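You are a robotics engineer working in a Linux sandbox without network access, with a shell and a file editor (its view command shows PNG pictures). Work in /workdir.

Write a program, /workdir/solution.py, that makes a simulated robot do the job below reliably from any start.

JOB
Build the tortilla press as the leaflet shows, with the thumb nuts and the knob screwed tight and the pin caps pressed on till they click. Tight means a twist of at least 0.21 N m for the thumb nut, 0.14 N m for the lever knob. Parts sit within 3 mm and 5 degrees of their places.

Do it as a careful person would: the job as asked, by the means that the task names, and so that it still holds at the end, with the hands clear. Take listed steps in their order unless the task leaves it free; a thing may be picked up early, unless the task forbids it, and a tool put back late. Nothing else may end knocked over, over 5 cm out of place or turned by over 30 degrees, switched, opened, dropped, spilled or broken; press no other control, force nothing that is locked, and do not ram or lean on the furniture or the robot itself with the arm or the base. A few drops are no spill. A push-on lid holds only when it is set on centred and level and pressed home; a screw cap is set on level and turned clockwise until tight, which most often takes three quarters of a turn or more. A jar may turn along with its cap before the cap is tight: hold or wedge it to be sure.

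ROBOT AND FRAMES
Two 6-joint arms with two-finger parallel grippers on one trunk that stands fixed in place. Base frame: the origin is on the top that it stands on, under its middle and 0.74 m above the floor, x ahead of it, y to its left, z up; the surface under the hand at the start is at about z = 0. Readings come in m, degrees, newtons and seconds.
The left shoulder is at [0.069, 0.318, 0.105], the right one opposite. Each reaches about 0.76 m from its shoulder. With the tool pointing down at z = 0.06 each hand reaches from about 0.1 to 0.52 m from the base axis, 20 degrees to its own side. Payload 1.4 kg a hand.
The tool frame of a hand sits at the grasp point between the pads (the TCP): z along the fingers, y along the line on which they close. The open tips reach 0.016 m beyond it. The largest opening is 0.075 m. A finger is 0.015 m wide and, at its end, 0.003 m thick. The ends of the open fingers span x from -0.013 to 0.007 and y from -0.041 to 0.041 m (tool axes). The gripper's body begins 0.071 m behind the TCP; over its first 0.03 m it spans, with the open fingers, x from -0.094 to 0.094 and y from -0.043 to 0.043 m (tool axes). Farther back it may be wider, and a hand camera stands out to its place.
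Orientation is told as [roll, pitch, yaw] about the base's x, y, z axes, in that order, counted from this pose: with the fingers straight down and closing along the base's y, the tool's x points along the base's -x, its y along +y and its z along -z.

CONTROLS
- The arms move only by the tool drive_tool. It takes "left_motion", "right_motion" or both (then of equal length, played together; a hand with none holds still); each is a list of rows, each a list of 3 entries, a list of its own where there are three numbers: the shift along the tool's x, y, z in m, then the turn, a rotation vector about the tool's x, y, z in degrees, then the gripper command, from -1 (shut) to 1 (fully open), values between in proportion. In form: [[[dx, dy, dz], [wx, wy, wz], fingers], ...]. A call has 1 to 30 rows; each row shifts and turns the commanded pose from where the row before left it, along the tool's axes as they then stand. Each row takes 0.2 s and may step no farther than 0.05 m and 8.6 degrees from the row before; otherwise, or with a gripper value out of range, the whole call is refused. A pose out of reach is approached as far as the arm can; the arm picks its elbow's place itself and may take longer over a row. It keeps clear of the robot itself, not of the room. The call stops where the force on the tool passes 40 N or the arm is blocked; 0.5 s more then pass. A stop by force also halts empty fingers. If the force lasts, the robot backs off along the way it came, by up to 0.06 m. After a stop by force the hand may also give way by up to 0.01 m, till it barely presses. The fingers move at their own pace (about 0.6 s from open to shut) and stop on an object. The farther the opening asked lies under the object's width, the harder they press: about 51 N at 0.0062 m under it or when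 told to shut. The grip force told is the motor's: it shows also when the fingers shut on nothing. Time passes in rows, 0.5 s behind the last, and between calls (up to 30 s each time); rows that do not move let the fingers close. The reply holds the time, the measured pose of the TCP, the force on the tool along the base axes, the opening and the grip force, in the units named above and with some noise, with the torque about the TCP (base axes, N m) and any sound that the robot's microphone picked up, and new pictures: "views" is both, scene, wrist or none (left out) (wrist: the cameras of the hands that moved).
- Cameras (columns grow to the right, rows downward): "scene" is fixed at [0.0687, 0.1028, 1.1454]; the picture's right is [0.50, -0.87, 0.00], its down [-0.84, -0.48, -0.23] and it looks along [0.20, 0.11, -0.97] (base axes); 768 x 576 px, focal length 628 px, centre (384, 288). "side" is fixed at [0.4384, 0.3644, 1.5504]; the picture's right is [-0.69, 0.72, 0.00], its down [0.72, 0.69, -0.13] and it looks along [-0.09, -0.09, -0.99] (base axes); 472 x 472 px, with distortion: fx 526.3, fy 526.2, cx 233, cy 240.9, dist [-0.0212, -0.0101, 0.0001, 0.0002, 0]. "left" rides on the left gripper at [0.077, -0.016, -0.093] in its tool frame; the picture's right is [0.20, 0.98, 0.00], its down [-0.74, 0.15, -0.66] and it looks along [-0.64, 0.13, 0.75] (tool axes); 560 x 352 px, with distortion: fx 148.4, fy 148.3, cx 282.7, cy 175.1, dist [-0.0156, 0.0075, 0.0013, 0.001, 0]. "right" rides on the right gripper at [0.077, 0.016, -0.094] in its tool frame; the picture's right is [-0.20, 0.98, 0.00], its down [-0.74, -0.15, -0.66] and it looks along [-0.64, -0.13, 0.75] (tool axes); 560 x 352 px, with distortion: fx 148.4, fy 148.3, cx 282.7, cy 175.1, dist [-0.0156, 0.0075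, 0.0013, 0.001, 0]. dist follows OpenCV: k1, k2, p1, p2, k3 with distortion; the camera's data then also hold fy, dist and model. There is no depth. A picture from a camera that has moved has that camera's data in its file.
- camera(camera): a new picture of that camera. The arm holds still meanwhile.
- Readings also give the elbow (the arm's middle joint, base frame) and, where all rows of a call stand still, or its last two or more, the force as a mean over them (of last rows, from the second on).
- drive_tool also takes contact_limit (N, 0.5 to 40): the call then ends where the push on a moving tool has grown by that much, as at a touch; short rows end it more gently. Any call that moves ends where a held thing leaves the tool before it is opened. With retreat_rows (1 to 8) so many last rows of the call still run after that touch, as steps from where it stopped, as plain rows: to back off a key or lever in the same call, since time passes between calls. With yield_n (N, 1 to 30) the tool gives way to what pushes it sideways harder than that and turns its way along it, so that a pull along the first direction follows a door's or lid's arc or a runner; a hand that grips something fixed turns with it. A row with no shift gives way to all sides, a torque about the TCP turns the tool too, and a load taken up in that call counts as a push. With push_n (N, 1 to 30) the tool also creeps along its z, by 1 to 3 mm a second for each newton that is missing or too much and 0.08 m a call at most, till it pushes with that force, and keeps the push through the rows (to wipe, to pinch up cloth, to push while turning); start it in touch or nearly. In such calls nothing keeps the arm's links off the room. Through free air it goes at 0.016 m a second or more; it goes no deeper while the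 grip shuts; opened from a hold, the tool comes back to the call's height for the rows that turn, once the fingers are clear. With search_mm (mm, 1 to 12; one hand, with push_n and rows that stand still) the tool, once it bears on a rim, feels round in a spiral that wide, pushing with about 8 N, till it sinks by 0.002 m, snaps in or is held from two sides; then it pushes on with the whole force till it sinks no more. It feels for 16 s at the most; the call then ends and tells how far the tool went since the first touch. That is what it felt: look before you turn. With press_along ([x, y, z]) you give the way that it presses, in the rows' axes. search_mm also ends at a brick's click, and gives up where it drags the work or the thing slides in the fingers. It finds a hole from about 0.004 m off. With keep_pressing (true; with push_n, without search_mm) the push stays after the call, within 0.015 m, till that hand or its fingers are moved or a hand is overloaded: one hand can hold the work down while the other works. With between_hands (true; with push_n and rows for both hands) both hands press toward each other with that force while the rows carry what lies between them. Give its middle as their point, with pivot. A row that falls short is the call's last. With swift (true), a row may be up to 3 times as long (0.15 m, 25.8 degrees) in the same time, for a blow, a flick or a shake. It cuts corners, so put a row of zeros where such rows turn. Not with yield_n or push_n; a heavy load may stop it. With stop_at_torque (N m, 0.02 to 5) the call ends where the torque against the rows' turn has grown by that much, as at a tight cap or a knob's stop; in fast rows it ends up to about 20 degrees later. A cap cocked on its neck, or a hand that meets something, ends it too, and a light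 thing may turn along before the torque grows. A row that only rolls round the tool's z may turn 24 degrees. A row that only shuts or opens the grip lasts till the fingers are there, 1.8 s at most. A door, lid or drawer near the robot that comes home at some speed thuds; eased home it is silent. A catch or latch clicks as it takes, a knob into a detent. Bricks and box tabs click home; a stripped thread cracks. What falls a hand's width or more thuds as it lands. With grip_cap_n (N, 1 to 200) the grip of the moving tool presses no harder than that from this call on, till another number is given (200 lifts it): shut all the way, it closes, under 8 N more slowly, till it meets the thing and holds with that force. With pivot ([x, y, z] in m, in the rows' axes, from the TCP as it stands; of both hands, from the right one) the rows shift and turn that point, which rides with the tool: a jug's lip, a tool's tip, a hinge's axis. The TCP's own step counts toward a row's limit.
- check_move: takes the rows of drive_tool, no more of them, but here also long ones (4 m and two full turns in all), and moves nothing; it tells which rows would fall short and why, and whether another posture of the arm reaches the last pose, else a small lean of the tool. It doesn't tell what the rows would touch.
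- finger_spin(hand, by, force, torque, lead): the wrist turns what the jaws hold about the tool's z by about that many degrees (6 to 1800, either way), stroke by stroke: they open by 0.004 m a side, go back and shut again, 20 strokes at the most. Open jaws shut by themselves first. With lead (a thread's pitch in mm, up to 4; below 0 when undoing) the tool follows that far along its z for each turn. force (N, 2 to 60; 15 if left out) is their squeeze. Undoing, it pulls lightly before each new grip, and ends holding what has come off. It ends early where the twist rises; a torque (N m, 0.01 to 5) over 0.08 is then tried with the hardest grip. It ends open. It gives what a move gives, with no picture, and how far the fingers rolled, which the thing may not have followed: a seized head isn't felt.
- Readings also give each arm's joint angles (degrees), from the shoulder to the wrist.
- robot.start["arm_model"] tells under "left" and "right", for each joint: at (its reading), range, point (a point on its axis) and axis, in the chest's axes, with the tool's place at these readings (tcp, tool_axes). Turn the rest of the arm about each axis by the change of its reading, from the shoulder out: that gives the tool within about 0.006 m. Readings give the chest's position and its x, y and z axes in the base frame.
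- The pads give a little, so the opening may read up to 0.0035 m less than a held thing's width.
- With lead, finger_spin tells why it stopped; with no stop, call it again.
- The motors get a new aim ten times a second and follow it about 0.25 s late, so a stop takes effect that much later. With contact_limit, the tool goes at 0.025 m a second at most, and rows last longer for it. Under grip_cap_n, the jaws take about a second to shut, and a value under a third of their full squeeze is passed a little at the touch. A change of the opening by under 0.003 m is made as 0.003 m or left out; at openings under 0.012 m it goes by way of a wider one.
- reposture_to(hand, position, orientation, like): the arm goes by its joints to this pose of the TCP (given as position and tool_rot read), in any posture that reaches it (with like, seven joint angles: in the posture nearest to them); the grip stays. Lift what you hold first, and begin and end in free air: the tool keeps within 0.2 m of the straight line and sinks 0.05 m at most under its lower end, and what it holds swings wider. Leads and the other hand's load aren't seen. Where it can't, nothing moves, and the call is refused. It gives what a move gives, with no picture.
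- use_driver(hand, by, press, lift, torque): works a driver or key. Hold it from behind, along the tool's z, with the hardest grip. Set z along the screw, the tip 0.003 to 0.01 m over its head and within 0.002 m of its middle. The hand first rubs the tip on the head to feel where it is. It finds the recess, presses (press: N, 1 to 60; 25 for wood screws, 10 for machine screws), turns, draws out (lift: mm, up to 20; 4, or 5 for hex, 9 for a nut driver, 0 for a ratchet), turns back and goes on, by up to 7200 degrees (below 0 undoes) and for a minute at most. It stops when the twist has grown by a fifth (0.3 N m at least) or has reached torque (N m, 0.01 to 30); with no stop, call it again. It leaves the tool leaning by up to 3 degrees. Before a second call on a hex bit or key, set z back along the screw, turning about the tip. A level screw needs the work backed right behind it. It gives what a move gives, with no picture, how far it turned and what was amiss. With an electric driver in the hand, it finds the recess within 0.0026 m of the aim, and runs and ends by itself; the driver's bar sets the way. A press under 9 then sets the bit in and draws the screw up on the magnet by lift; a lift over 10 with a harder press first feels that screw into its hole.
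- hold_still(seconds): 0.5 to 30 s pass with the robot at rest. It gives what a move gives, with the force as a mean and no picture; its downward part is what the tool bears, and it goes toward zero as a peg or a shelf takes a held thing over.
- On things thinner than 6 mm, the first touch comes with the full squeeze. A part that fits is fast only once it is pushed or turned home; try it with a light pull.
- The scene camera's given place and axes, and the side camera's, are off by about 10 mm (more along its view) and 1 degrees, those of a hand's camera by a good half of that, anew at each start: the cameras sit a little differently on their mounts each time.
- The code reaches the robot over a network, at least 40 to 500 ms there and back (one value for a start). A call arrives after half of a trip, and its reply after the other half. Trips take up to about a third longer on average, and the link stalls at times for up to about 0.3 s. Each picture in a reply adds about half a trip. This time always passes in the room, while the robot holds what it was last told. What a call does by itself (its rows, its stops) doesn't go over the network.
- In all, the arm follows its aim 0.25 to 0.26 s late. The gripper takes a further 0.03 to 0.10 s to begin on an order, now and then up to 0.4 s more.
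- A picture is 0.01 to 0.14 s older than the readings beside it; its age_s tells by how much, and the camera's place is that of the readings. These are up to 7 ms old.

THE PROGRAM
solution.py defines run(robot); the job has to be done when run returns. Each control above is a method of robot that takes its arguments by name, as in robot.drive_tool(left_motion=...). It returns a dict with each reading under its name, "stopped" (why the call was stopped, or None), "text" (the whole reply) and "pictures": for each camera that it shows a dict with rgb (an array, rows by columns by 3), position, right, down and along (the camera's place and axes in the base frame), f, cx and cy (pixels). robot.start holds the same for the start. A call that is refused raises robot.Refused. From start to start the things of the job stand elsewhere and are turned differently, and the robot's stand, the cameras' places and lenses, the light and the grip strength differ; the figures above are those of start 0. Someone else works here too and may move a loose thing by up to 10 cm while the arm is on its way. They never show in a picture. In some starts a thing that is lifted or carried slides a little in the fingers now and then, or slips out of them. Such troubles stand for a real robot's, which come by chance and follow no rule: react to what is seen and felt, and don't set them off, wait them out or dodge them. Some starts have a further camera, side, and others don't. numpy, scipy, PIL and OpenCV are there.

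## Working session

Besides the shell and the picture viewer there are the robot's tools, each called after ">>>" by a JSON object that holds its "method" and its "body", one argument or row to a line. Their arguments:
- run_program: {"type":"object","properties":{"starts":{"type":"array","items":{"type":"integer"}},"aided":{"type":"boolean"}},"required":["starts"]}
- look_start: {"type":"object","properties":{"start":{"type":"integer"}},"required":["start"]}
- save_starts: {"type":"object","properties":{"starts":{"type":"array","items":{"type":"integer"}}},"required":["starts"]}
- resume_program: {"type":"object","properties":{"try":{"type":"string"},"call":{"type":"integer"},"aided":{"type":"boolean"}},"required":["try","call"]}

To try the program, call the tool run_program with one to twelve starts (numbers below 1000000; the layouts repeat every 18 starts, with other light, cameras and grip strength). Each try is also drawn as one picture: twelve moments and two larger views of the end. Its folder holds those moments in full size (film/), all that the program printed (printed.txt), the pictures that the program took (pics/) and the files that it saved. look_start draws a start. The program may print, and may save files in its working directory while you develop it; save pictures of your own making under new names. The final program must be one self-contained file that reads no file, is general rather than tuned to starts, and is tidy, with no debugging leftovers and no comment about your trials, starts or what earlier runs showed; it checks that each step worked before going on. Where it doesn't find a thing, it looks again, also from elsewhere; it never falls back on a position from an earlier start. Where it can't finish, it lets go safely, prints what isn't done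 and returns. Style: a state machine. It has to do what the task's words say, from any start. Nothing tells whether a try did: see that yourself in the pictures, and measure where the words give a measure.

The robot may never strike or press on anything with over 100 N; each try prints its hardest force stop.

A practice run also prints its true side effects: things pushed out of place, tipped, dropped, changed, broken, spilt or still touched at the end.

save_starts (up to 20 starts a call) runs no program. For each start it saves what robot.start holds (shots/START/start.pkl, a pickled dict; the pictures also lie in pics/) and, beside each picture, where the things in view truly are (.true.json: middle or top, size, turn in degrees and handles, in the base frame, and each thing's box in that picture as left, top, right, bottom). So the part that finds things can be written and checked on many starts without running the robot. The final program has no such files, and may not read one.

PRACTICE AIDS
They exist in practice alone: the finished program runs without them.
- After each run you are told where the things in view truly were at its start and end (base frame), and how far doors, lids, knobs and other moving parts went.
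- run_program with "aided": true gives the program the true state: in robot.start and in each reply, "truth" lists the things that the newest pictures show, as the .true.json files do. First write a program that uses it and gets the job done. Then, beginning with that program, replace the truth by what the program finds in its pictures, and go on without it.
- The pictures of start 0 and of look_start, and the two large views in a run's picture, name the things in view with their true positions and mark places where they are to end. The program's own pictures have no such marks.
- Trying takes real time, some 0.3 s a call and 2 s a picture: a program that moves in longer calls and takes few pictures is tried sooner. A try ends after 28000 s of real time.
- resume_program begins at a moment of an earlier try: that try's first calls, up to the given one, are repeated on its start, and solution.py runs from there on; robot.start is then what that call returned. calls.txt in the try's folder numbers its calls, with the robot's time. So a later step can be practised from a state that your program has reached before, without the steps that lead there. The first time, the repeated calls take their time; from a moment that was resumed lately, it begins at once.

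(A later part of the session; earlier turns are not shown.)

```bash
cd /workdir; cat src/s11_skills.py src/s12_job.py
```

```text
# ---------------------------------------------------------------------------------------------
# Picking, placing, pressing and screwing
# ---------------------------------------------------------------------------------------------

FULL_GRIP, LIGHT_GRIP = 200, {"nut": 25, "knob": 19}
SEATED, TIGHT = 0.17, {"nut": 0.3, "knob": 0.2}
WIGGLE = (0.4, -0.4, 0.4, -0.4, 0.4, -0.4, 0.35, -0.25, 0.12, 0)
LEAD, HARDEST_PUSH = 0.012, 6


class Hands(Planner):
    def drive(self, plans, **options):
        stopped = super().drive(plans, **options)
        for arm in self.arms:
            if arm.held and arm.width < (min(HANDLING[arm.held.kind].widths) - 8) * MM:
                thing = self.unload(arm, None)
                self.forget(thing)
                raise Trouble(f"the {thing.kind} slipped out of the fingers")
        return stopped

    def feel(self, arm, thing):
        """Checks that the shut fingers have the thing between them."""
        misses = arm.width / MM - np.array(HANDLING[thing.kind].widths)
        if not np.any((misses > -5) & (misses < 3)):
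            raise Trouble(f"the fingers closed to {arm.width:.4f} m on the {thing.kind}")

    def unload(self, arm, parent):
        thing, arm.held, arm.joints.load = arm.held, None, []
        thing.hand_to(parent)
        return thing

    def close_in(self, arm, thing, grip, way, distance):
        """From that far off along way, looks once more and brings the open fingers round a thing."""
        self.settle(arm, raised(thing.pose @ grip, 0.8 * distance, way), 2 * MM, tries=2)
        self.look(arm, thing)
        if self.slide(arm, raised(thing.pose @ grip, 0.003, way)):
            raise Trouble(f"the hand met something on its way to the {thing.kind}")
        self.settle(arm, thing.pose @ grip, 1 * MM, tries=3)

    def squeeze(self, arm, thing):
        if self.drive({arm: [(arm.aim, SHUT)] * 2}, grip_cap_n=FULL_GRIP):
            raise Trouble("the fingers were stopped")
        if arm.width < (min(HANDLING[thing.kind].widths) - 12) * MM:
            self.forget(thing)
        self.feel(arm, thing)

    def grasp(self, arm, thing, grip, way):
        """Takes a thing into the hand, from the hover over it."""
        self.close_in(arm, thing, grip, way, HOVER)
        self.squeeze(arm, thing)
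        slip = untwist(inv(arm.hand.pose) @ thing.pose @ grip) * (1, 0, 1, 0, 1, 0)
        thing.put(arm.hand, twist(slip) @ inv(squared(grip)), spread(0.01, 0.01))
        thing.blur(thing.looseness((0.8, 0.3, 0.6), (0.7, 1.5, 0.7), arm.hand.pose @ shift(z=0.008)))
        centre = apply(thing.local, CENTRES_OF_MASS.get(thing.kind, thing.shape.middle))
        arm.held, arm.joints.load = thing, [(6, centre, MASSES[thing.kind] * GRAVITY)]

    def take_hold(self, arm, thing, grip):
        """Grips a pin's head or a cap where it sits."""
        way = -(thing.pose @ grip)[:3, 2]
        thing.blur(spread((0.3, 3, 0.3), (0.5, 5, 0.5)))
        self.travel(arm, self.reach(arm, raised(thing.pose @ grip, HOVER, way)), HANDLING[thing.kind].width + WIDE)
        self.look(arm, thing, thing.parent)
        self.close_in(arm, thing, grip, way, HOVER)
        self.squeeze(arm, thing)

    def let_go(self, arm, parent=None):
        """Eases off and opens the fingers a little."""
        if arm.held:
            self.unload(arm, parent)
        plan = self.rows_through(arm, [arm.q], 0.01)
        aim = plan[-1][0]
        self.drive({arm: plan + [(aim, arm.opening)] + [(aim, min(arm.width + NARROW + 1 * MM, FULL_OPENING))] * 2})

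    def draw_off(self, arm, way):
        """Moves straight out along way or, where that is cramped, along the way with the most room."""
        aside = [unit(ring(disc(1, corners=8), slope)) for slope in (1, 0.15)]
        ways = np.vstack([way, Z, -arm.hand.pose[:3, 2], *aside])
        poses = raised(arm.hand.pose, np.linspace(0, HOVER, 8)[1:], ways[:, None])
        qs = arm.solve(poses)
        reached = np.cumprod(arm.slack(qs) > 0, 1) > 0
        scores = np.full(reached.shape, -1 * MM)
        scores[reached] = np.minimum(self.space(arm).clearance(qs[reached]), 2 * MM)
        best = (scores.sum(1) + 6 * MM * (np.arange(len(ways)) == 0)).argmax()
        if reached[best, 0] and self.slide(arm, poses[best][reached[best]][-1]):
            raise Trouble(f"the {arm.name} hand did not come free")

    def holding_at(self, arm, T):
        return T @ inv(arm.held.local)

    def align(self, arm, viewers, anchor, seat, *guides):
        """Looks and corrects until the held part stands at seat in anchor's frame."""
        for _ in range(4):
            for viewer in viewers:
                self.look(viewer, arm.held, anchor, *guides)
            T = self.holding_at(arm, anchor.pose @ seat)
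            if self.miss(arm, T) < 0.7 * MM:
                return
            self.settle(arm, T, 0.7 * MM, tries=3)

    def wiggle_to(self, arm, T, push=None):
        """Goes over to a pose near by under a fading wiggle; may push with a force as well."""
        q = self.reach(arm, T)
        shares = np.minimum(np.arange(1, len(WIGGLE) + 1) / 6, 1)
        aims = arm.aim + np.outer(shares, arm.command(q, push) - arm.aim) + np.outer(WIGGLE, quiet_dither(q))
        return self.drive({arm: [(aim, arm.opening) for aim in aims]})

    def short_of(self, arm, T, way):
        """How far the held part's keys have yet to go along way until the hand is at T."""
        keys = apply(arm.held.local, HANDLING[arm.held.kind].keys)
        return ((apply(T, keys) - apply(arm.hand.pose, keys)) @ way).max()

    def work_in(self, arm, T, way, rim):
        """Works the held part along way until the hand is at T; tells how far short it stays.

        Stuck on the rim, which lies that far before T, it taps round about; past it, it pushes harder.
        """
        taps = list(T @ arm.held.local @ TAPS[arm.held.kind] @ inv(arm.held.local))
        force, short = 0.0, self.short_of(arm, T, way)
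        while short > 1 * MM:
            aimed = max(short - LEAD, -0.002)
            if self.wiggle_to(arm, raised(T, aimed, -way), force * way):
                break
            before, short = short, self.short_of(arm, T, way)
            on_rim = short > rim - max(0.0025, rim / 7)
            if before - short > 0.003 and short - aimed < 0.0055:
                force = max(force - 1, 0)
            elif short < 0.0025 or (on_rim and not taps) or (force == HARDEST_PUSH and before - short < 1 * MM):
                break
            elif on_rim:
                T, force = taps.pop(0), 0.0
                self.wiggle_to(arm, raised(T, max(rim, short) + 0.003, -way))
                short = self.short_of(arm, T, way)
            else:
                force = min(force + 1.5, HARDEST_PUSH)
        return short

    def press_together(self, pushes):
        """Pushes each hand along its way, harder and harder, until a snap is heard."""
        postures, snaps = {arm: arm.q for arm in pushes}, self.snaps

        def lean_in(force, rows):
            aims = {arm: arm.command(postures[arm], way * force) for arm, way in pushes.items()}
            rows = max(rows, *(int(np.abs(aims[arm] - arm.aim).sum() / 6) + 1 for arm in pushes))
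            shares = np.r_[np.arange(1, rows + 1) / rows, 1, 1]
            return self.drive({arm: [(arm.aim + (aims[arm] - arm.aim) * share, arm.opening) for share in shares]
                               for arm in pushes})

        for force in (5, 10, 13, 15, 17, 19, 21):
            if lean_in(force, 4) or self.snaps > snaps:
                break
        lean_in(0, 8)

    def swing(self, arm, axis, grip, start, end, stride):
        """The aims that turn the hand about the z of axis from one angle to another."""
        angles = np.linspace(start, end, 1 + max(1, int(np.ceil(abs(end - start) / stride))))[1:]
        return [arm.command(q) for q in self.reach(arm, axis @ turn(2, angles) @ grip)]

    def stroke(self, arm, thing, axis, grip, sweep, slowly):
        """Grips and turns clockwise; tells whether the torque rose, and the pose that it turned axis to.

        A quick stroke grips so lightly that the fingers slip before the thread can strip.
        """
        if slowly:
            sweep, stride, options = min(sweep, 56), 2, dict(stop_at_torque=TIGHT[thing.kind], grip_cap_n=FULL_GRIP)
        else:
            stride, options = 15, dict(stop_at_torque=SEATED, grip_cap_n=LIGHT_GRIP[thing.kind], swift=True)
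        aims = [arm.aim] + self.swing(arm, axis, grip, 0, -sweep, stride)
        stopped = self.drive({arm: [(aim, SHUT) for aim in aims]}, **options)
        self.feel(arm, thing)
        return "torque" in (stopped or ""), inv(axis) @ arm.hand.pose @ inv(grip)

    def swing_back(self, arm, thing, axis, grip, angle, lead):
        """Opens and turns back, aiming ahead by lead for the joints' friction; gives the lead for next time."""
        aims = [arm.aim] * 2 + [aim + lead for aim in self.swing(arm, axis, grip, -angle, 0, 18)]
        if self.drive({arm: [(aim, HANDLING[thing.kind].width + WIDE) for aim in aims]}, swift=True):
            raise Trouble(f"the hand met something round the {thing.kind}")
        return np.clip(lead + 0.7 * (self.reach(arm, axis @ grip) - arm.q), -STICTION, STICTION)


# ---------------------------------------------------------------------------------------------
# Fitting the parts to the press
# ---------------------------------------------------------------------------------------------

THREAD_RUN, THREAD_PITCH = 0.006, 0.001


def thread_of(kind):
    """How far over its seat a part comes to rest before it is screwed down."""
    return THREAD_RUN if kind in SCREWED else 0.0


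def sits(thing, T, above=0.0):
    """Whether a part is believed to be at T, or up to that far before it."""
    how = HANDLING[thing.kind]
    keys = how.keys[:1] if thing.kind in SWIVELLING else how.keys
    misses = apply(inv(T) @ thing.pose, keys) - keys
    along = misses @ how.way
    return along.max() < above + 0.0035 and norm(misses - np.outer(along, how.way)).max() < 0.006


class Fitter(Hands):
    """fitted holds the parts on the press by their step's name, and done counts the finished steps."""

    def __init__(self, robot):
        super().__init__(robot)
        self.base = next(thing for thing in self.missing if thing.kind == "base")
        self.fitted, self.done = {"base": self.base}, 0

    @property
    def step(self):
        return LEAFLET[min(self.done, len(LEAFLET) - 1)]

    @property
    def anchor(self):
        return self.fitted[self.step.anchor]

    @property
    def pin(self):
        """The pin that this step's cap goes on."""
        return self.fitted[self.step.name.replace("cap", "pin")] if self.step.kind == "cap" else None

    def loose(self, kind):
        return [thing for thing in self.things if thing.kind == kind and thing.parent is None]

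    def forget(self, thing):
        """A part that has gone from the press has to be fitted anew; the plate and the lever cannot go."""
        if thing.kind in SWIVELLING and thing in self.fitted.values():
            return thing.hand_to(self.base)
        super().forget(thing)
        for number, step in enumerate(LEAFLET):
            if self.fitted.get(step.name) is thing:
                del self.fitted[step.name]
                self.done = min(self.done, number)
        if thing is self.base:
            raise Trouble("the base is not where it was")

    def nudge(self, mm, *parts):
        """Allows that the base has been pushed, and those of parts that can swing swung, by about that much."""
        self.base.blur(self.base.looseness((mm, mm, 0.01), (0.01, 0.01, mm / 3)))
        for part in parts:
            if part.kind in SWIVELLING:
                pivot = part.pose @ shift(*HANDLING[part.kind].keys[0])
                part.blur(part.looseness((mm / 3, mm / 3, 0.01), (0.01, 0.01, 0.6 * mm), pivot))

    def seat_near(self, T):
        """Of the like seats of this step's part on its anchor, the one that is turned most as T."""
        seats = self.step.seat @ HANDLING[self.step.kind].seat_turns
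        return min(seats, key=lambda seat: apart(self.anchor.pose @ seat, T)[1])

    def square_up(self, thing):
        """Of a thing's like turns, counts from the one that stands upright and faces like the base."""
        turns = HANDLING[thing.kind].turns
        poses = inv(self.base.pose) @ thing.pose @ turns
        thing.rebase(turns[(2 * poses[:, 2, 2] + poses[:, 0, 0]).argmax()])

    def insert(self, arm, anchor, seat, travel):
        """Moves the held part from that far off to its seat on anchor; tells which hands looked on."""
        thing, how, other = arm.held, HANDLING[arm.held.kind], self.other(arm)
        hover, rest = raised(seat, travel, how.way), raised(seat, thread_of(thing.kind))
        guides, viewers = [self.base], [arm]
        if thing.kind == "cap":
            guides, viewers = [self.base, self.pin], [other, arm]
        for attempt in range(3):
            if thing.kind in WATCHED or (attempt and thing.kind != "cap"):
                postures = self.line(arm, self.holding_at(arm, anchor.pose @ rest))
                if self.watch(other, thing, self.base, postures=postures):
                    viewers = [other, arm]
            self.nudge(1, anchor)
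            self.align(arm, viewers, anchor, hover, *guides)
            short = self.work_in(arm, self.holding_at(arm, anchor.pose @ rest), -anchor.pose[:3, :3] @ how.way,
                                 travel - CLEARANCE - thread_of(thing.kind))
            for viewer in viewers:
                self.look(viewer, thing, self.base)
            droop = 0.0035 * (thing.kind in SWIVELLING)
            if short < 0.0035 + droop and sits(thing, anchor.pose @ rest, droop):
                return viewers
            self.slide(arm, self.holding_at(arm, anchor.pose @ hover), 0.005)
        raise Trouble(f"the {thing.kind} does not go into its place")

    def leave(self, arm, anchor):
        """Lets go of a part that is now on the press."""
        thing = arm.held
        self.let_go(arm, anchor if anchor.kind in SWIVELLING else self.base)
        self.square_up(thing)
        self.nudge(0.3)
        thing.blur(thing.looseness(0.7, 0.5))
        self.draw_off(arm, Z if HANDLING[thing.kind].way is Z else -arm.hand.pose[:3, 2])

    def take_again(self, thing, anchor, seat, travel):
        """Grips a part that is on the press and moves it to seat; tells which hands looked on."""
        _, arm, _, grip, way, *_ = self.plan_regrip(thing)
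        self.park(self.other(arm))
        self.travel(arm, self.reach(arm, raised(thing.pose @ grip, HOVER, way)), HANDLING[thing.kind].width + WIDE)
        self.look(arm, thing, self.base)
        self.grasp(arm, thing, grip, way)
        viewers = self.insert(arm, anchor, seat, travel)
        self.leave(arm, anchor)
        return viewers

    def check_seat(self, viewers, height):
        """Looks whether this step's part sits that high over its seat; if so, believes its fit."""
        thing, anchor = self.fitted[self.step.name], self.anchor
        for viewer in viewers:
            self.look(viewer, thing, thing.parent, self.base)
        place = anchor.pose @ raised(self.seat_near(thing.pose), height)
        if sits(thing, place):
            offset, information = untwist(inv(thing.pose) @ place), np.linalg.inv(spread(*PLAY[thing.kind]))
            self.belief.absorb(anchor, thing, Fit(offset, information, information @ offset, 1, 1))

    def thread_left(self, thing):
        return np.clip((inv(self.anchor.pose @ self.step.seat) @ thing.pose)[2, 3], 0, THREAD_RUN)

    def screw(self, thing, arm, axis, grip, sweep):
        """Screws a part down about axis, given on the anchor, till slow strokes cannot turn it."""
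        slowly, stuck, lead = False, 0, np.zeros(6)
        for _ in range(int(3000 / sweep) + 12):
            T = raised(self.anchor.pose @ axis, self.thread_left(thing) - 0.5 * MM)
            self.settle(arm, T @ grip, 1.5 * MM, tries=2)
            resisted, turned = self.stroke(arm, thing, T, grip, sweep, slowly)
            angle = (30 - heading(turned)) % 360 - 30
            thing.local = thing.local @ shift(z=-min(angle / 360 * THREAD_PITCH, self.thread_left(thing)))
            stuck = stuck + 1 if slowly and resisted and angle < 12 else 0
            if stuck >= (1 if self.thread_left(thing) < THREAD_PITCH else 3):
                return
            slowly, lead = resisted, self.swing_back(arm, thing, T, grip, angle, lead)
            if norm(turned[:2, 3]) > 0.0025:
                self.nudge(1.5, self.anchor)
                self.look(arm, thing, self.anchor, self.base)
        raise Trouble(f"the {thing.kind} does not get tight")

    def steady_pin(self, arm, T):
        """Has the other hand hold the pin's head, clear of this hand at T."""
        holds, costs = self.rate_pairs(arm, T[None], self.pin)
        if not np.isfinite(costs).any():
            raise Trouble("the other hand cannot hold the pin")
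        other, hold = self.other(arm), holds[costs.argmin()]
        if not np.isfinite(self.space(other, without=[self.pin]).rate(hold, -hold[:3, 2], HOVER)):
            self.park(arm)
        self.take_hold(other, self.pin, inv(self.pin.pose) @ hold)

    def press_cap(self, arm):
        """Presses the cap in one hand and its pin in the other together; the other then lets go."""
        other, way = self.other(arm), self.anchor.pose[:3, 1]
        self.press_together({arm: way, other: -way})
        self.nudge(2)
        self.let_go(other)
        self.draw_off(other, -other.hand.pose[:3, 2])


# ---------------------------------------------------------------------------------------------
# The job as a state machine: each state returns the next one
# ---------------------------------------------------------------------------------------------

ATTEMPTS_A_STEP = 20
STRAIGHT, STRAIGHT_ENOUGH = 0.0012, 0.0025


class Job(Fitter):
    def __init__(self, robot):
        super().__init__(robot)
        self.attempts, self.tight, self.move = 0, False, None

    def run(self, state):
        while state:
            try:
                state = state()
            except (Trouble, np.linalg.LinAlgError) as trouble:
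                print(f"{self.step.name}: {trouble}")
                for arm in self.arms:
                    arm.mishaps.append(arm.hand.pose)
                self.attempts += 1
                state = self.recover
            if self.attempts > ATTEMPTS_A_STEP:
                state = self.give_up()

    def survey(self):
        """Finds the parts and measures them from close by."""
        for arm in self.arms:
            self.wrist_picture(arm)
        self.tour(lambda: self.missing)
        for arm in self.arms:
            self.base.seen_close = False
            self.inspect(self.base, [arm])
        if self.base in self.missing:
            raise Trouble("the base is not to be found")
        for thing in sorted(self.things, key=lambda thing: -thing.centre[1]):
            if thing.kind != "leaflet" and thing.parent is None:
                self.inspect(thing, self.nearest_arms(thing))
        return self.next_step

    def next_step(self):
        """Picks the state that takes the present step further."""
        if self.done == len(LEAFLET):
            return self.finish
        if self.base in self.missing:
            return self.survey
        thing = self.fitted.get(self.step.name)
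        if thing is None:
            return self.choose
        if thing.kind == "cap":
            return self.review if self.snaps else self.press
        if self.tight:
            return self.review if thing.kind == "knob" else self.tick_off
        if not sits(thing, self.anchor.pose @ self.seat_near(thing.pose), thread_of(thing.kind)):
            return self.refit
        return self.tighten if thing.kind in SCREWED else self.tick_off

    def tick_off(self):
        print(f"{self.step.name}: done")
        self.done += 1
        self.attempts, self.snaps, self.tight = 0, 0, False
        for arm in self.arms:
            arm.mishaps.clear()
        return self.next_step

    def choose(self):
        """Looks for this step's part and plans its move."""
        kind = self.step.kind
        self.attempts += 1
        self.scan_with("scene")
        self.seek(kind, lambda: not self.loose(kind))
        for thing in self.loose(kind):
            self.inspect(thing, self.nearest_arms(thing))
        if not self.loose(kind):
            self.attempts += 6
            raise Trouble(f"no {kind} is to be found")
        self.move = self.plan_move(self.loose(kind), self.anchor.pose @ self.step.seat, self.pin)
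        return self.fetch

    def fetch(self):
        """Picks the part up, unless it or its neighbours turn out to lie elsewhere."""
        _, arm, thing, grip, way, *_ = self.move
        opening, expected, missing = HANDLING[thing.kind].width + WIDE, thing.pose, len(self.missing)
        self.park(self.other(arm))
        self.travel(arm, self.reach(arm, raised(thing.pose @ grip, HOVER, way)), opening)
        if not self.look(arm, thing, others=5):
            arm.mishaps.append(thing.pose @ grip)
            if thing in self.things:
                self.forget(thing)
        if len(self.missing) > missing:
            self.scan_with(arm)
            return self.choose
        distance, angle = apart(expected, thing.pose)
        room = self.space(arm, opening, [thing]).rate(thing.pose @ grip, way, HOVER)
        if distance > 0.008 or angle > 6 or not np.isfinite(room):
            return self.choose
        self.grasp(arm, thing, grip, way)
        self.draw_off(arm, way)
        self.look(arm, thing)
        return self.set_down if self.move.is_relay else self.fit

    def set_down(self):
        """Puts the held part on the table."""
        _, arm, thing, _, _, place, _ = self.move
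        self.park(self.other(arm))
        self.travel(arm, self.reach(arm, self.holding_at(arm, raised(place, 0.02))))
        self.look(arm, thing, others=4)
        self.settle(arm, self.holding_at(arm, raised(place, 0.012)), 2 * MM, tries=2)
        self.wiggle_to(arm, self.holding_at(arm, raised(place, -0.002)))
        if self.short_of(arm, self.holding_at(arm, place), -Z) > 0.005:
            raise Trouble(f"something is in the way under the {thing.kind}")
        self.let_go(arm)
        self.square_up(thing)
        lying = GUISES[thing.kind].lying
        thing.put(None, shift(*thing.pose[:2, 3]) @ turn(2, heading(thing.pose)) @ lying, spread(0.01, 0.01))
        thing.blur(thing.looseness((3, 3, 0.15), (0.05, 0.05, 2)))
        self.draw_off(arm, Z)
        self.look(arm, thing)
        return self.next_step

    def fit(self):
        """Brings the held part to its seat; a cap is pressed on at once."""
        _, arm, thing, _, _, place, _ = self.move
        how, anchor, seat = HANDLING[thing.kind], self.anchor, self.seat_near(place)
        if self.pin:
            self.steady_pin(arm, self.holding_at(arm, anchor.pose @ seat))
        self.travel(arm, self.reach(arm, self.holding_at(arm, anchor.pose @ raised(seat, how.travel, how.way))))
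        viewers = self.insert(arm, anchor, seat, how.travel)
        self.fitted[self.step.name] = thing
        if self.pin:
            self.press_cap(arm)
        self.leave(arm, anchor)
        self.check_seat(viewers, thread_of(thing.kind))
        return self.next_step

    def refit(self):
        """Takes a part again that has not stayed in its place."""
        thing = self.fitted[self.step.name]
        self.attempts += 1
        viewers = self.take_again(thing, self.anchor, self.seat_near(thing.pose), HANDLING[thing.kind].travel)
        self.check_seat(viewers, thread_of(thing.kind))
        return self.next_step

    def tighten(self):
        """Screws down a nut or the knob that stands on its thread."""
        thing, anchor = self.fitted[self.step.name], self.anchor
        _, arm, axis, grip, sweep = self.plan_strokes(thing, anchor.pose @ self.step.seat)
        start = raised(axis, self.thread_left(thing)) @ grip
        axis, first_grip = inv(anchor.pose) @ axis, inv(thing.pose) @ start
        self.park(self.other(arm))
        self.travel(arm, self.reach(arm, raised(start, 0.02)), HANDLING[thing.kind].width + WIDE)
        seen = self.look(arm, thing, anchor, self.base)
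        self.close_in(arm, thing, first_grip, Z, 0.02)
        if not seen:
            self.squeeze(arm, thing)
        self.screw(thing, arm, axis, grip, sweep)
        self.tight = True
        self.let_go(arm)
        thing.blur(thing.looseness((0.3, 0.3, 3), 0.3))
        self.nudge(2, anchor)
        self.draw_off(arm, Z)
        self.check_seat([arm], 0)
        if not sits(thing, anchor.pose @ self.seat_near(thing.pose)):
            self.tight = False
            raise Trouble(f"the {thing.kind} has jammed over its seat")
        return self.next_step

    def press(self):
        """Takes a loose cap and its pin anew, with the stiffest holds, and presses them together."""
        cap = self.fitted[self.step.name]
        arm = min(self.arms, key=lambda arm: arm.side * self.anchor.pose[1, 1])
        poses, costs = self.rate_holds(arm, cap)
        costs = costs + self.rate_pairs(arm, poses, self.pin)[1].min(0, initial=np.inf)
        if not np.isfinite(costs).any():
            raise Trouble("the hands cannot hold the cap and its pin")
        self.park(arm)
        self.steady_pin(arm, poses[costs.argmin()])
        self.take_hold(arm, cap, inv(cap.pose) @ poses[costs.argmin()])
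        self.press_cap(arm)
        self.let_go(arm)
        self.draw_off(arm, -arm.hand.pose[:3, 2])
        if not self.snaps:
            raise Trouble("the cap does not click")
        return self.next_step

    def review(self):
        """Sets the plate or the lever straight if this step has swung it about its pin."""
        step = [step for step in LEAFLET[:self.done] if step.kind in SWIVELLING][-1]
        thing, (pivot, end) = self.fitted[step.name], HANDLING[step.kind].keys
        self.nudge(2.5, thing)
        seen = False
        for arm in self.arms:
            self.watch(arm, thing, self.base, key=1)
            seen |= self.look(arm, thing, self.base)
        if not seen:
            raise Trouble(f"the {thing.kind} is not to be seen")
        seat = inv(self.base.pose) @ thing.pose
        aside = apply(inv(step.seat) @ seat, end)[1]
        if abs(aside) < min(STRAIGHT * (1 + self.attempts / 8), STRAIGHT_ENOUGH):
            return self.tick_off
        self.attempts += 2
        swing = shift(*pivot) @ turn(2, aside / (pivot - end)[0] / DEG) @ shift(*-pivot)
        self.take_again(thing, self.base, seat @ swing, 0.002)
        return self.review

    def recover(self):
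        """Frees both hands, putting down what they carry."""
        self.nudge(2)
        for arm in self.arms:
            if arm.opening == SHUT and arm.held in (None, *self.fitted.values()):
                self.let_go(arm, self.anchor if arm.held and arm.held.kind in ("pad", "knob") else self.base)
                self.draw_off(arm, -arm.hand.pose[:3, 2])
        for arm in self.arms:
            if arm.held:
                self.set_fingers(arm, SHUT)
                self.look(arm, arm.held)
                self.scan_with("scene")
                self.move = self.plan_set_down(arm)
                return self.set_down
        return self.next_step

    def finish(self):
        for arm in self.arms:
            self.park(arm)
        print("The tortilla press is built.")

    def give_up(self):
        """Puts down what the hands hold and draws them back."""
        for arm in self.arms:
            with suppress(Trouble):
                if arm.held not in (None, *self.fitted.values()):
                    self.move = self.plan_set_down(arm)
                    self.set_down()
            with suppress(Trouble):
                if arm.opening == SHUT:
                    self.let_go(arm)
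                    self.draw_off(arm, Z)
                self.park(arm)
        print("Not done:", ", ".join(step.name for step in LEAFLET[self.done:]) or "drawing the hands back")


def run(robot):
    job = Job(robot)
    job.run(job.survey)
```

```bash
cd /workdir; cat src/s05_arm.py src/s06_space.py src/s07_grips.py
```

```text
# ---------------------------------------------------------------------------------------------
# The arms. Joint angles are the six that move, counted alike for both arms.
# ---------------------------------------------------------------------------------------------

SIDES = {"left": 1, "right": -1}
MOUNTS = {name: shift(0.06, 0.3 * side, 0.105) for name, side in SIDES.items()}
DOWN = np.diag([-1.0, 1.0, -1.0, 1.0])
JOINT_AXES = (2, 1, 1, 1, 2, 0)
LINKS = (shift(), shift(0.02), shift(z=0.264), shift(0.245, 0, 0.06), shift(0.074), shift())
FLANGE = shift(0.1663, 0, -0.044) @ turn(1, 90)
UPPER_ARM, FOREARM, FOREARM_ANGLE = 0.264, np.hypot(0.245, 0.06), np.arctan2(0.06, 0.245)
GRAVITY = -9.81 * Z
LINK_WEIGHTS = [(1, (0, 0, 0.132), 1.2 * GRAVITY), (2, (0.12, 0, 0.05), 0.9 * GRAVITY),
                (3, (0.06, 0, 0.04), 0.45 * GRAVITY), (4, (0.02, 0, 0), 0.35 * GRAVITY),
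                (6, (-0.035, 0, -0.1), 0.7 * GRAVITY)]
NM_PER_DEGREE = np.array([1.4, 1.4, 1.4, 0.175, 0.175, 0.175])
SAG_PER_NM = np.array([0, 0.05, 0.05, 0.45, 0.9, 0.2])
SWIVEL_PLAY = 0.11
CAMERA_AXES = np.array([[0.2024, 0.9793, 0], [-0.7387, 0.1523, -0.6566], [-0.643, 0.1324, 0.7544]])
FULL_OPENING = 0.075
PINCH = np.array([0, 0, 0.01])

# Balls that cover the arm, as (x, y, z, radius) in a link's frame, and those of one finger (mm).
LINK_BALLS = {
    1: [(0, 0, z, 0.05) for z in (0.06, 0.12, 0.18, 0.23)],
    2: [(0, 0, 0, 0.06), (0, 0, 0.055, 0.055)] + [(x, 0, 0.06, 0.045) for x in (0.06, 0.11, 0.16, 0.21)],
    3: [(0, 0, 0, 0.048), (0.03, 0, 0.06, 0.038), (0.074, 0, 0.04, 0.04), (0.074, 0, 0.075, 0.043)],
}
FINGER_BALLS = np.array([
    (x, r, z, r) for z, r, back, count in ((14.4, 1.5, -6.5, 3), (8, 2.1, -11.5, 4), (2, 2.6, -17, 4),
                                           (-5, 3.2, -23.5, 4), (-13, 4, -31, 4), (-23, 6, -41, 4),
                                           (-34, 8.5, -52, 3), (-47, 12, -66, 3), (-62, 12.7, -80, 3))
    for x in np.linspace(back + r, 6.2 - r, count)]) * MM
PALM_BALLS = np.array(
    [(x, y, -86, 16) for x in (-72, -51, -30, -9) for y in (-31, -10, 10, 31)]
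    + [(x, y, z, 4) for x in (-85, 4) for y in (-44, 44) for z in (-75, -97)]) * MM
MOTOR_BALLS = np.array([(-44, 0, z, 34) for z in (-110, -135, -160, -185)]) * MM


def chain(q):
    """The frames of the six links and of the tool in the arm's foot; q may be a stack."""
    q = np.asarray(q, float)
    frames, T = [], np.eye(4)
    for i, (link, axis) in enumerate(zip(LINKS, JOINT_AXES)):
        T = T @ link @ turn(axis, q[..., i])
        frames.append(T)
    return frames + [T @ FLANGE]


def shoulder_and_elbow(out, up):
    """The two angles (radians) that bring the forearm's end there; NaN where it is too far."""
    far = np.hypot(out, up)
    with np.errstate(invalid="ignore"):
        shoulder = np.arccos((UPPER_ARM ** 2 + far ** 2 - FOREARM ** 2) / (2 * UPPER_ARM * far))
        elbow = np.arccos((UPPER_ARM ** 2 + FOREARM ** 2 - far ** 2) / (2 * UPPER_ARM * FOREARM))
    return np.arctan2(out, up) - shoulder, np.pi / 2 - elbow + FOREARM_ANGLE


def unchain(T):
    """The joint angles for tool poses given in the arm's foot."""
    wrist = T @ inv(FLANGE)
    x, y, z = np.moveaxis(wrist[..., :3, 3], -1, 0)
    swivel = np.arctan2(y, x)
    M = turn(2, -swivel / DEG) @ wrist
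    pitch = np.arctan2(-M[..., 2, 0], M[..., 0, 0])
    pitch = np.where(pitch < -np.pi / 2, pitch + 2 * np.pi, pitch)
    shoulder, elbow = shoulder_and_elbow(np.hypot(x, y) - 0.02 - 0.074 * np.cos(pitch),
                                         z + 0.074 * np.sin(pitch))
    return np.stack([swivel, shoulder, elbow, pitch - shoulder - elbow,
                     np.arcsin(np.clip(M[..., 1, 0], -1, 1)),
                     np.arctan2(-M[..., 1, 2], M[..., 1, 1])], -1) / DEG


def body_jacobian(q):
    """The tool's twist, in its own axes, for a degree of each joint."""
    *links, tool = chain(q)
    columns = [adjoint(inv(tool) @ link)[:, 3 + axis] for link, axis in zip(links, JOINT_AXES)]
    return np.array(columns).T * DEG


def joint_torques(q, forces):
    """The joints' torques under forces, each a link's number, a point in it and a vector."""
    frames = chain(q)
    torques = np.zeros(np.shape(q))
    for link, centre, force in forces:
        point = apply(frames[link], centre)
        for joint in range(min(link + 1, 6)):
            (x, y, z), axis = (point - frames[joint][..., :3, 3]).T, frames[joint][..., :3, JOINT_AXES[joint]].T
            torques[..., joint] += (axis[0] * (y * force[2] - z * force[1]) + axis[1] * (z * force[0] - x * force[2])
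                                    + axis[2] * (x * force[1] - y * force[0])).T
    return torques


class Joints(Frame):
    """The tool in the arm's foot: the read angles plus their offsets, sag and gear play."""

    def __init__(self, belief, foot, q):
        self.offsets, self.sag = np.zeros(6), SAG_PER_NM.copy()
        self.q, self.play, self.load = q, 0.0, []
        deviations = np.r_[0.5, 1, 1.5, 2.5, 2, 3.5, SAG_PER_NM * 0.3 + 0.005]
        super().__init__(belief, foot, None, np.diag(deviations ** 2))
        self.move_to(q)

    def bend(self, q):
        return self.offsets + self.sag * joint_torques(q, LINK_WEIGHTS + self.load) + np.eye(6)[0] * self.play

    def own_jacobian(self):
        J = body_jacobian(self.q + self.bend(self.q))
        return np.c_[J, J * joint_torques(self.q, LINK_WEIGHTS + self.load)]

    def correct(self, error):
        self.offsets, self.sag = self.offsets + error[:6], self.sag + error[6:]
        self.move_to(self.q)

    def move_to(self, q):
        self.play = np.clip(self.play - (q[0] - self.q[0]), -SWIVEL_PLAY, SWIVEL_PLAY)
        self.q = q
        self.local = chain(q + self.bend(q))[-1]


class Arm:
    def __init__(self, belief, name, reply):
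        self.name, self.side, self.mount = name, SIDES[name], MOUNTS[name]
        self.low = np.array([-160.5 - 12.5 * self.side, -88, -68, -88, -88, -118])
        self.high = np.array([160.5 - 12.5 * self.side, 118, 85, 88, 88, 118])
        self.aim = self.read_angles(reply)
        self.foot = Frame(belief, None, self.mount, spread((7, 7, 3), (0.7, 0.7, 0.5)))
        self.joints = Joints(belief, self.foot, self.aim)
        self.tool = Frame(belief, self.joints, shift(), spread((0.2, 0.2, 0.4), 0.08))
        self.hand = Frame(belief, self.tool, shift(), spread(0.4, 0.12))
        axes = CAMERA_AXES * np.array([[self.side, 1, 1], [1, self.side, 1], [1, self.side, 1]])
        seat = pose(Rotation.from_matrix(axes.T).as_matrix(), (0.0777, -0.016 * self.side, -0.0943))
        self.camera = Frame(belief, self.hand, seat, spread((3.5, 4.5, 9), 0.4))
        self.lens = Picture(reply["pictures"][name])
        self.opening = self.width = reply[name + "_width"]
        self.held, self.mishaps = None, []
        self.aim_known = False
        self.bias = np.zeros(6)
        self.finger_fits = 0

    @property
    def q(self):
        return self.joints.q

    def read_angles(self, reply):
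        roll, pitch, yaw = reply[self.name + "_tool_rot"]
        T = shift(*reply[self.name + "_position"]) @ turn(2, yaw) @ turn(1, pitch) @ turn(0, roll) @ DOWN
        q = unchain(inv(self.mount) @ T)
        if not np.isfinite(q).all():
            a, s = reply[self.name + "_joint angles"], -self.side
            q = np.array([s * a[0], a[1], a[3] - 90, a[4], -s * (a[5] - 90), s * a[6]])
        return q

    def take_reading(self, reply):
        q = self.read_angles(reply)
        moved = np.abs(q - self.q)
        self.width = reply[self.name + "_width"]
        self.joints.move_to(q)
        if moved.max() > 0.12:
            keep = np.exp(-moved.max() / 15 - 0.03)
            swivel = body_jacobian(q)[:, 0] * min(moved[0], 0.06)
            self.hand.local = twist(untwist(self.hand.local) * keep)
            self.hand.blur(spread(0.4, 0.12) * (1 - keep ** 2) + np.outer(swivel, swivel) * keep, keep)

    @contextmanager
    def supposing(self, q):
        """Believes for a while that the arm stands at other joint angles."""
        joints = self.joints
        before = joints.q, joints.play, joints.local
        joints.move_to(q)
        yield
        joints.q, joints.play, joints.local = before

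    def as_read(self, q):
        """The tool pose that the robot reads, and is told, for joint angles."""
        return self.mount @ chain(q)[-1]

    def command(self, q, push=None):
        """The aim that brings the soft joints to q under their load, pushing with a force if told."""
        aim = q + self.bias - joint_torques(q, self.joints.load) / NM_PER_DEGREE
        if push is not None:
            aim += joint_torques(q, [(6, PINCH, push)]) * (1 / NM_PER_DEGREE + self.joints.sag)
        return aim

    def frames(self, q):
        """Where the links and the hand truly are at read joint angles."""
        frames = [self.foot.pose @ T for T in chain(q + self.joints.bend(q))]
        return frames[:-1] + [frames[-1] @ self.tool.local @ self.hand.local]

    def solve(self, T):
        """The read joint angles that put the hand truly at T; NaN where it is out of reach."""
        true = unchain(inv(self.foot.pose) @ T @ inv(self.tool.local @ self.hand.local))
        return true - self.joints.bend(true - self.joints.offsets)

    def slack(self, q):
        """How many degrees the joints stay inside their limits."""
        return np.nan_to_num(np.minimum(q - self.low, self.high - q).min(-1), nan=-99)

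    def hand_balls(self, opening):
        """The balls that cover the hand; the palm's come first."""
        lens = self.camera.local[:3, 3] - self.camera.local[:3, 2] * 0.011
        stalk = [np.r_[lens + share * ((-0.044, 0, -0.12) - lens), 0.009] for share in (0.22, 0.4, 0.58)]
        finger = FINGER_BALLS + (0, opening / 2, 0, 0)
        return np.vstack([PALM_BALLS, finger, finger * (1, -1, 1, 1), MOTOR_BALLS, np.r_[lens, 0.024], stalk])

    def balls(self, q, opening):
        """Centres and radii of the balls that cover the arm; the links' come first."""
        frames = self.frames(q)
        groups = [(frames[i], np.array(balls)) for i, balls in LINK_BALLS.items()]
        groups.append((frames[-1], self.hand_balls(opening)))
        return (np.concatenate([apply(T, balls[:, :3]) for T, balls in groups], -2),
                np.concatenate([balls[:, 3] for _, balls in groups]))


# ---------------------------------------------------------------------------------------------
# Keeping clear of things
# ---------------------------------------------------------------------------------------------

SIGHT = 0.04
ROOMY = 0.015
JOINT_PACE = np.array([1.6, 1.6, 1.3, 1, 1, 1])
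WALL_WAYS = np.array([X, Y, -Y])
LINK_BALL_COUNT = sum(map(len, LINK_BALLS.values()))


def shape_distance(shape, points):
    """How far points, given in a shape's frame, lie outside its boxes."""
    nearest = np.full(len(points), np.inf)
    for middle, half, rounding in shape.boxes:
        x, y, z = (np.abs(points - middle) - half + (rounding, rounding, 0)).T
        flat = np.hypot(np.maximum(x, 0), np.maximum(y, 0)) + np.minimum(np.maximum(x, y), 0) - rounding
        outside = np.hypot(np.maximum(flat, 0), np.maximum(z, 0))
        nearest = np.minimum(nearest, outside + np.minimum(np.maximum(flat, z), 0))
    return nearest


def shape_clearance(shape, T, centres, radii):
    """The gap between a shape at T and each of a stack of ball sets, up to SIGHT."""
    gaps = np.full(len(centres), SIGHT)
    local = apply(inv(T), centres)
    beyond = np.abs(local - shape.middle) - (shape.high - shape.low) / 2
    sets, balls = np.nonzero(np.maximum(np.maximum(beyond[..., 0], beyond[..., 1]), beyond[..., 2])
                             < radii + SIGHT)
    np.minimum.at(gaps, sets, shape_distance(shape, local[sets, balls]) - radii[balls])
    return gaps


class Space:
    """What one arm has to keep clear of.

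    solids: (shape, pose) pairs. load: the (shape, pose in the hand) of what is carried.
    walls: how far they stand along WALL_WAYS. other: the other arm's balls.
    """

    def __init__(self, arm, opening, solids, walls, other=None, load=None):
        self.arm, self.opening, self.walls, self.other, self.load = arm, opening, walls, other, load
        self.solids = solids + [(STAND, np.eye(4))]
        self.skeleton = np.vstack([apply(T, shape.skeleton) for shape, T in self.solids])

    def clearance(self, qs):
        parts = np.array_split(qs, 1 + len(qs) // 250)
        return np.concatenate([self.some_clearance(part) for part in parts if len(part)] + [[]])

    def some_clearance(self, qs):
        centres, radii = self.arm.balls(qs, self.opening)
        gaps = np.full(len(qs), SIGHT)
        if self.load:
            shape, seat = self.load
            held = self.arm.frames(qs)[-1] @ seat
            centres = np.concatenate([centres, apply(held, shape.skeleton)], 1)
            radii = np.r_[radii, np.zeros(len(shape.skeleton))]
            offsets = self.skeleton - apply(held, shape.middle)[:, None]
            sets, points = np.nonzero((offsets ** 2).sum(-1) < (shape.radius + SIGHT) ** 2)
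            local = np.einsum("ni,nij->nj", offsets[sets, points], held[sets, :3, :3]) + shape.middle
            np.minimum.at(gaps, sets, shape_distance(shape, local))
        gaps = np.minimum(gaps, (centres[..., 2] - radii).min(1))
        gaps = np.minimum(gaps, (self.walls - centres @ WALL_WAYS.T - radii[:, None]).min((1, 2)))
        low, high = centres.min((0, 1)) - 0.1, centres.max((0, 1)) + 0.1
        for shape, T in self.solids:
            middle = apply(T, shape.middle)
            if norm(middle - np.clip(middle, low, high)) < shape.radius:
                first = 2 if shape is STAND else 0
                gaps = np.minimum(gaps, shape_clearance(shape, T, centres[:, first:], radii[first:]))
        far_balls = slice(LINK_BALL_COUNT, None)
        for i in range(4):
            own = norm(centres[:, far_balls] - centres[:, i:i + 1]) - radii[far_balls] - radii[i]
            gaps = np.minimum(gaps, own.min(1))
        if self.other:
            gaps = np.minimum(gaps, ball_clearance(centres, radii, *self.other))
        return gaps

    def zone_gap(self, qs):
        """How far the hand, where it is read to be, keeps from the zones round the arms' feet."""
        balls = self.arm.hand_balls(self.opening)[len(PALM_BALLS):]
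        centres = apply(self.arm.as_read(qs), balls[:, :3])
        return np.min([shape_clearance(FOOT_ZONE, mount, centres, balls[:, 3]) for mount in MOUNTS.values()], 0)

    def rate(self, poses, ways, length):
        """A cost for standing at each of poses and leaving it along its way; inf if impossible."""
        distances = (0, 0.004, length / 2, length)
        stops = raised(poses.reshape(-1, 1, 4, 4), distances, np.reshape(ways, (-1, 1, 3)))
        qs = self.arm.solve(stops)
        slack = self.arm.slack(qs).min(1)
        slack[np.nan_to_num(np.abs(np.diff(qs, axis=1)).max((1, 2))) > 30] = -99
        costs = np.full(len(stops), np.inf)
        good = np.flatnonzero(slack > 1.5)
        gaps = self.clearance(qs[good].reshape(-1, 6)).reshape(len(good), len(distances))
        cramped = 3 * (1 - np.minimum(gaps[:, 1:].min(1) / 0.008, 1)) ** 2
        strained = 2 * (1 - np.minimum(slack[good] / 10, 1)) ** 2 + 0.3 * (qs[good, 0, 5] / 90) ** 2
        barred = 5 * ramp(np.minimum(self.zone_gap(qs[good, 0]), self.zone_gap(qs[good, -1])), 0.02, -0.015)
        costs[good] = np.where(gaps.min(1) > 0.3 * MM, cramped + strained + barred, np.inf)
        for mishap in self.arm.mishaps:
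            errors = inv(mishap) @ stops[:, 0]
            costs += 3 * ramp(norm(errors[:, :3, 3]), 0.09, 0.04) * ramp(np.trace(errors, axis1=1, axis2=2), 3.7, 4)
        return costs.reshape(poses.shape[:-2])

    def nudged(self, q, way):
        """Joint angles near q with the hand shifted by about way."""
        for _ in range(3):
            J = body_jacobian(q) * np.r_[1, 1, 1, 0.05, 0.05, 0.05][:, None]
            J[:, (q > self.arm.high - 3) | (q < self.arm.low + 3)] = 0
            wanted = np.r_[way @ chain(q)[-1][:3, :3] / 3, 0, 0, 0]
            q = q + np.linalg.solve(J.T @ J + 2e-7 * np.eye(6), J.T @ wanted)
            q = np.clip(q, self.arm.low + 2, self.arm.high - 2)
        return q

    def route(self, start, goal):
        """A list of joint angles from start to goal through free air, or None."""
        ends = np.array([start, goal])
        end_gaps, end_zone_gaps = self.clearance(ends) - 0.5 * MM, self.zone_gap(ends) - 1 * MM
        end_points = self.arm.frames(ends)[-1][:, :3, 3]
        if end_gaps[1] < -1.5 * MM:
            return None

        def passable(qs, margin):
            away = norm(self.arm.frames(qs)[-1][:, None, :3, 3] - end_points)
            return ((self.clearance(qs) >= np.minimum((end_gaps + 0.12 * away).min(1), margin))
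                    & (self.zone_gap(qs) >= np.minimum((end_zone_gaps + 0.2 * away).min(1), margin + 0.01)))

        line = start + np.outer((0, 0.15, 0.35, 0.5, 0.65, 0.85, 1), goal - start)
        nodes = [self.nudged(q, Z * height) for q in line for height in (0.025, 0.055, 0.09, 0.14, 0.2)]
        nodes += [self.nudged(q, np.r_[aside, height]) for q in ends[np.minimum(end_gaps, end_zone_gaps) < ROOMY]
                  for aside in disc(0.045, corners=8) for height in (0, 0.04)]
        random = np.random.default_rng(0)
        for margin, extra in ((ROOMY, 0), (ROOMY / 2, 60), (ROOMY / 3, 200), (ROOMY / 6, 200)):
            scattered = np.array(nodes)[random.integers(len(nodes), size=extra)]
            scattered = scattered + random.normal(0, 1, (extra, 6)) * (12, 12, 12, 18, 18, 25)
            vias = np.vstack([nodes, scattered[self.arm.slack(scattered) > 2]])
            path = self.search(np.vstack([ends, vias[passable(vias, margin)]]),
                               lambda qs: passable(qs, margin).all())
            if path is not None:
                return path
        return None

    def search(self, nodes, passable):
        """The shortest passable way from the first node to the second; edges are tried lazily."""
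        heights = self.arm.frames(nodes)[-1][:, 2, 3]
        lengths = norm((nodes[:, None] - nodes) * JOINT_PACE)
        costs = lengths ** 1.1 * (1 + (8 if self.load else 1) * np.maximum.outer(heights, heights)) + 15
        tried = np.zeros(costs.shape, bool)
        for _ in range(150):
            before = dijkstra(costs, indices=0, return_predecessors=True)[1]
            if before[1] < 0:
                return None
            order = [1]
            while order[0] != 0:
                order.insert(0, before[order[0]])
            for a, b in zip(order, order[1:]):
                if not tried[a, b]:
                    tried[a, b] = tried[b, a] = True
                    if not passable(np.linspace(nodes[a], nodes[b], int(lengths[a, b] / 2) + 3)):
                        costs[a, b] = costs[b, a] = 0
                        break
            else:
                return nodes[order]
        return None


def ball_clearance(centres, radii, others, other_radii):
    """The gap between each of a stack of ball sets and one further set, up to SIGHT."""
    gaps = np.full(len(centres), SIGHT)
    low = (others - other_radii[:, None]).min(0) - SIGHT
    high = (others + other_radii[:, None]).max(0) + SIGHT
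    sets, balls = np.nonzero(norm(centres - np.clip(centres, low, high)) < radii)
    if len(sets):
        between_balls = cdist(centres[sets, balls], others) - other_radii
        np.minimum.at(gaps, sets, between_balls.min(1) - radii[balls])
    return gaps


# ---------------------------------------------------------------------------------------------
# How each kind of part is gripped, lies and goes into its place
# ---------------------------------------------------------------------------------------------

Grip = namedtuple("Grip", "pose cost")
CLEARANCE = 0.006


class Handling(namedtuple("Handling", "widths grips turns seat_turns way travel marks")):
    """A part goes in against its way, from travel off, which is CLEARANCE before it could touch.

    turns leave its shape as it is, seat_turns its fit. widths are those that its grips close on,
    marks the points that have to meet (both in mm).
    """

    @property
    def width(self):
        return max(self.widths) * MM

    @property
    def keys(self):
        return np.array(self.marks) * MM

    @property
    def weights(self):
        return 1 - 0.7 * np.abs(self.way)


def at(x=0, y=0, z=0):
    return shift(x * MM, y * MM, z * MM)


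def pinch(point, leans, depth, yaw=0, tilt=0, cost=0.0):
    """Grips that close along y turned by yaw and tilt, with point (mm) that far beyond the TCP."""
    return [Grip(at(*point) @ turn(2, yaw) @ turn(0, tilt) @ turn(1, lean) @ DOWN @ at(z=-depth), cost + (lean / 45) ** 2)
            for lean in leans]


def squared(grip):
    """A slightly tilted grip as it is once the fingers have turned the part flat against them."""
    closing, point = grip[:3, 1], apply(grip, PINCH)
    R = Rotation.from_rotvec(np.cross(closing, unit(closing * (1, 1, 0))) * (abs(closing[2]) < 0.5)).as_matrix()
    return pose(R, point - R @ point) @ grip


def both_ways(point, leans, depth, yaw=0, **options):
    return pinch(point, leans, depth, yaw, **options) + pinch(point, leans, depth, yaw + 180, **options)


def low_pinch(point, depth, **options):
    """Grips on a flat part: those that lean far stand higher, to keep the fingers off the table."""
    return pinch(point, FINE_LEANS, depth, **options) + pinch(np.add(point, (0, 0, 2)), (-54, -45, 45), depth, **options)


LEANS = range(-60, 46, 15)
FINE_LEANS = range(-36, 37, 9)
ONCE, TWICE, ALL_ROUND = turn(2, [0]), turn(2, [0, 180]), turn(2, np.arange(0, 360, 15))
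EIGHT_FLATS, ANY_ROLL = turn(1, np.arange(0, 360, 45)), turn(1, np.arange(0, 360, 15))
HANDLING = {
    "fork": Handling((37.4, 27.6), pinch((0, 0, 75), LEANS, 2) + pinch((0, 0, 56), (-90, -75, -60), 2)
                     + both_ways((0, 16.8, 78), LEANS, 2, yaw=90, cost=3),
                     TWICE, TWICE, Z, 0.021, [(0, FORK_STUD_Y, 0), (0, -FORK_STUD_Y, 0)]),
    "hinge": Handling((37.4, 27.6), pinch((0, 0, 33), LEANS, 2) + both_ways((0, 16.8, 36), LEANS, 2, yaw=90, cost=3),
                      TWICE, TWICE, Z, 0.021, [(0, HINGE_STUD_Y, 0), (0, -HINGE_STUD_Y, 0)]),
    "plate": Handling([28], [grip for x, cost in ((7.5, 0), (-4, 1), (-15, 2.5))
                              for grip in both_ways((x, 0, 34), range(-60, 43, 6), 3, cost=cost)],
                      ONCE, ONCE, Z, 0.037, [(PLATE_HOLE_X, 0, 20), (PEGS_X, 0, 0)]),
    "lever": Handling([28], [grip for x in (0, -30, 30, -60, 60, -85)
                              for grip in both_ways((x, 0, 12), LEANS, 8, cost=(x / 50) ** 2)],
                      ONCE, ONCE, Z, 0.03, [(LEVER_HOLE_X, 0, 0), (LEVER_STUD_X, 0, 0)]),
    "pad": Handling([28], [grip for x in (0, -26, 26) for grip in low_pinch((x, 0, 11), 10, cost=abs(x) / 20)]
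                    + [grip for x in (0, -26, 26) for tilt in (-14, 14)
                       for grip in pinch((x, 0, 14), FINE_LEANS, 10, tilt=tilt, cost=5 + abs(x) / 20)],
                    TWICE, TWICE, Z, 0.018, [(25, 0, 0), (-25, 0, 0)]),
    "nut": Handling([27], low_pinch((0, 0, 11), 10.5), ALL_ROUND, ALL_ROUND, Z, 0.017, [(0, 0, 0)]),
    "knob": Handling([35], pinch((0, 0, 23), LEANS, 6), ALL_ROUND, ALL_ROUND, Z, 0.017, [(0, 0, 0)]),
    "pin": Handling([21.4], both_ways((0, 10.5, 0), FINE_LEANS, 10.5, yaw=90),
                    EIGHT_FLATS, ANY_ROLL, Y, 0.059, [(0, -SHANK, 0)]),
    "cap": Handling([21.9], both_ways((0, -2, 0), FINE_LEANS, 10.5, yaw=90),
                    EIGHT_FLATS, ANY_ROLL, -Y, 0.0215, [(0, CAP_HALF, 0)]),
}

SCREWED, SWIVELLING, WATCHED = ("nut", "knob"), ("plate", "lever"), ("plate", "lever", "pin")
HOLDS = {"pin": both_ways((0, 10.5, 0), range(-90, 91, 15), 10.5, yaw=90),
         "cap": both_ways((0, -2, 0), range(-90, 91, 15), 10.5, yaw=90)}

MASSES = {"plate": 0.53, "fork": 0.32, "hinge": 0.27, "lever": 0.12, "nut": 0.055, "pin": 0.05,
          "pad": 0.04, "knob": 0.03, "cap": 0.01}
# How far a part may sit from its place, as deviations in mm and degrees.
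PLAY = {"fork": ((0.5, 0.5, 0.1), (0.1, 0.1, 0.4)), "hinge": ((0.5, 0.5, 0.1), (0.1, 0.1, 0.4)),
        "plate": ((1, 1.5, 0.1), (0.1, 0.1, 1)), "lever": ((1, 1.5, 0.3), (0.3, 0.3, 1)),
        "pad": ((0.6, 0.6, 0.1), (0.1, 0.1, 1)), "nut": (0.3, 0.2), "knob": (0.3, 0.2),
        "pin": ((0.5, 1.5, 0.5), (1, 30, 1)), "cap": ((0.5, 1.5, 0.5), (1, 30, 1))}
CENTRES_OF_MASS = {"plate": (0.0075, 0, 0.015), "fork": (0, 0, 0.026), "hinge": (0, 0, 0.01)}


def spiral(step, axis=2, yaw=0.0):
    """Poses spread evenly (step in mm) across an axis, ever farther out and turned a little to and fro."""
    angles = np.arange(1, 11) * 137.5
    arms = np.outer(step * MM * np.sqrt(np.arange(1, 11)), X)
    return raised(turn(2, yaw * np.sin(angles * 2 * DEG)), 1, (turn(axis, angles)[:, :3, :3] @ arms[..., None])[..., 0])


# Where to try next, from its supposed place, when a part has come down on a rim.
SIDEWAYS = np.array([at(y=side * y) for y in (1.2, 2.4, 3.6, 4.8) for side in (1, -1)])
TAPS = {"plate": SIDEWAYS, "lever": SIDEWAYS, "fork": spiral(1.1, yaw=0.9), "hinge": spiral(1.1, yaw=0.8),
        "pad": spiral(1.1, yaw=1.5), "nut": spiral(0.9), "knob": spiral(0.9),
        "pin": spiral(1.6, 1), "cap": spiral(1.6, 1)}


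# The leaflet's steps: each part with its place on a part that is already there.
Step = namedtuple("Step", "name kind anchor seat")
LEAFLET = [
    Step("lever bracket", "fork", "base", at(FORK_X, 0, BOARD_TOP)),
    Step("hinge bracket", "hinge", "base", at(HINGE_X, 0, BOARD_TOP)),
    *(Step(f"thumb nut {n}", "nut", "base", at(x, y, BOARD_TOP + FOOT)) for n, (x, y) in enumerate(STUDS, 1)),
    Step("plate", "plate", "base", at(0, 0, BOARD_TOP)),
    Step("hinge pin", "pin", "hinge bracket", at(0, EAR_OUTSIDE, HINGE_HOLE_Z)),
    Step("hinge cap", "cap", "hinge bracket", at(0, -EAR_OUTSIDE - CAP_HALF, HINGE_HOLE_Z)),
    Step("wear pad", "pad", "plate", at(PEGS_X, 0, RIB_TOP)),
    Step("lever", "lever", "base", at(FORK_X - LEVER_HOLE_X, 0, BOARD_TOP + RIB_TOP + PAD_TOP)),
    Step("lever pin", "pin", "lever bracket", at(0, EAR_OUTSIDE, FORK_HOLE_Z)),
    Step("lever cap", "cap", "lever bracket", at(0, -EAR_OUTSIDE - CAP_HALF, FORK_HOLE_Z)),
    Step("knob", "knob", "lever", at(LEVER_STUD_X, 0, LEVER_TOP)),
]


def grip_poses(kind):
    return np.array([grip.pose for grip in HANDLING[kind].grips])


def grip_costs(kind):
    return np.array([grip.cost for grip in HANDLING[kind].grips])
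```

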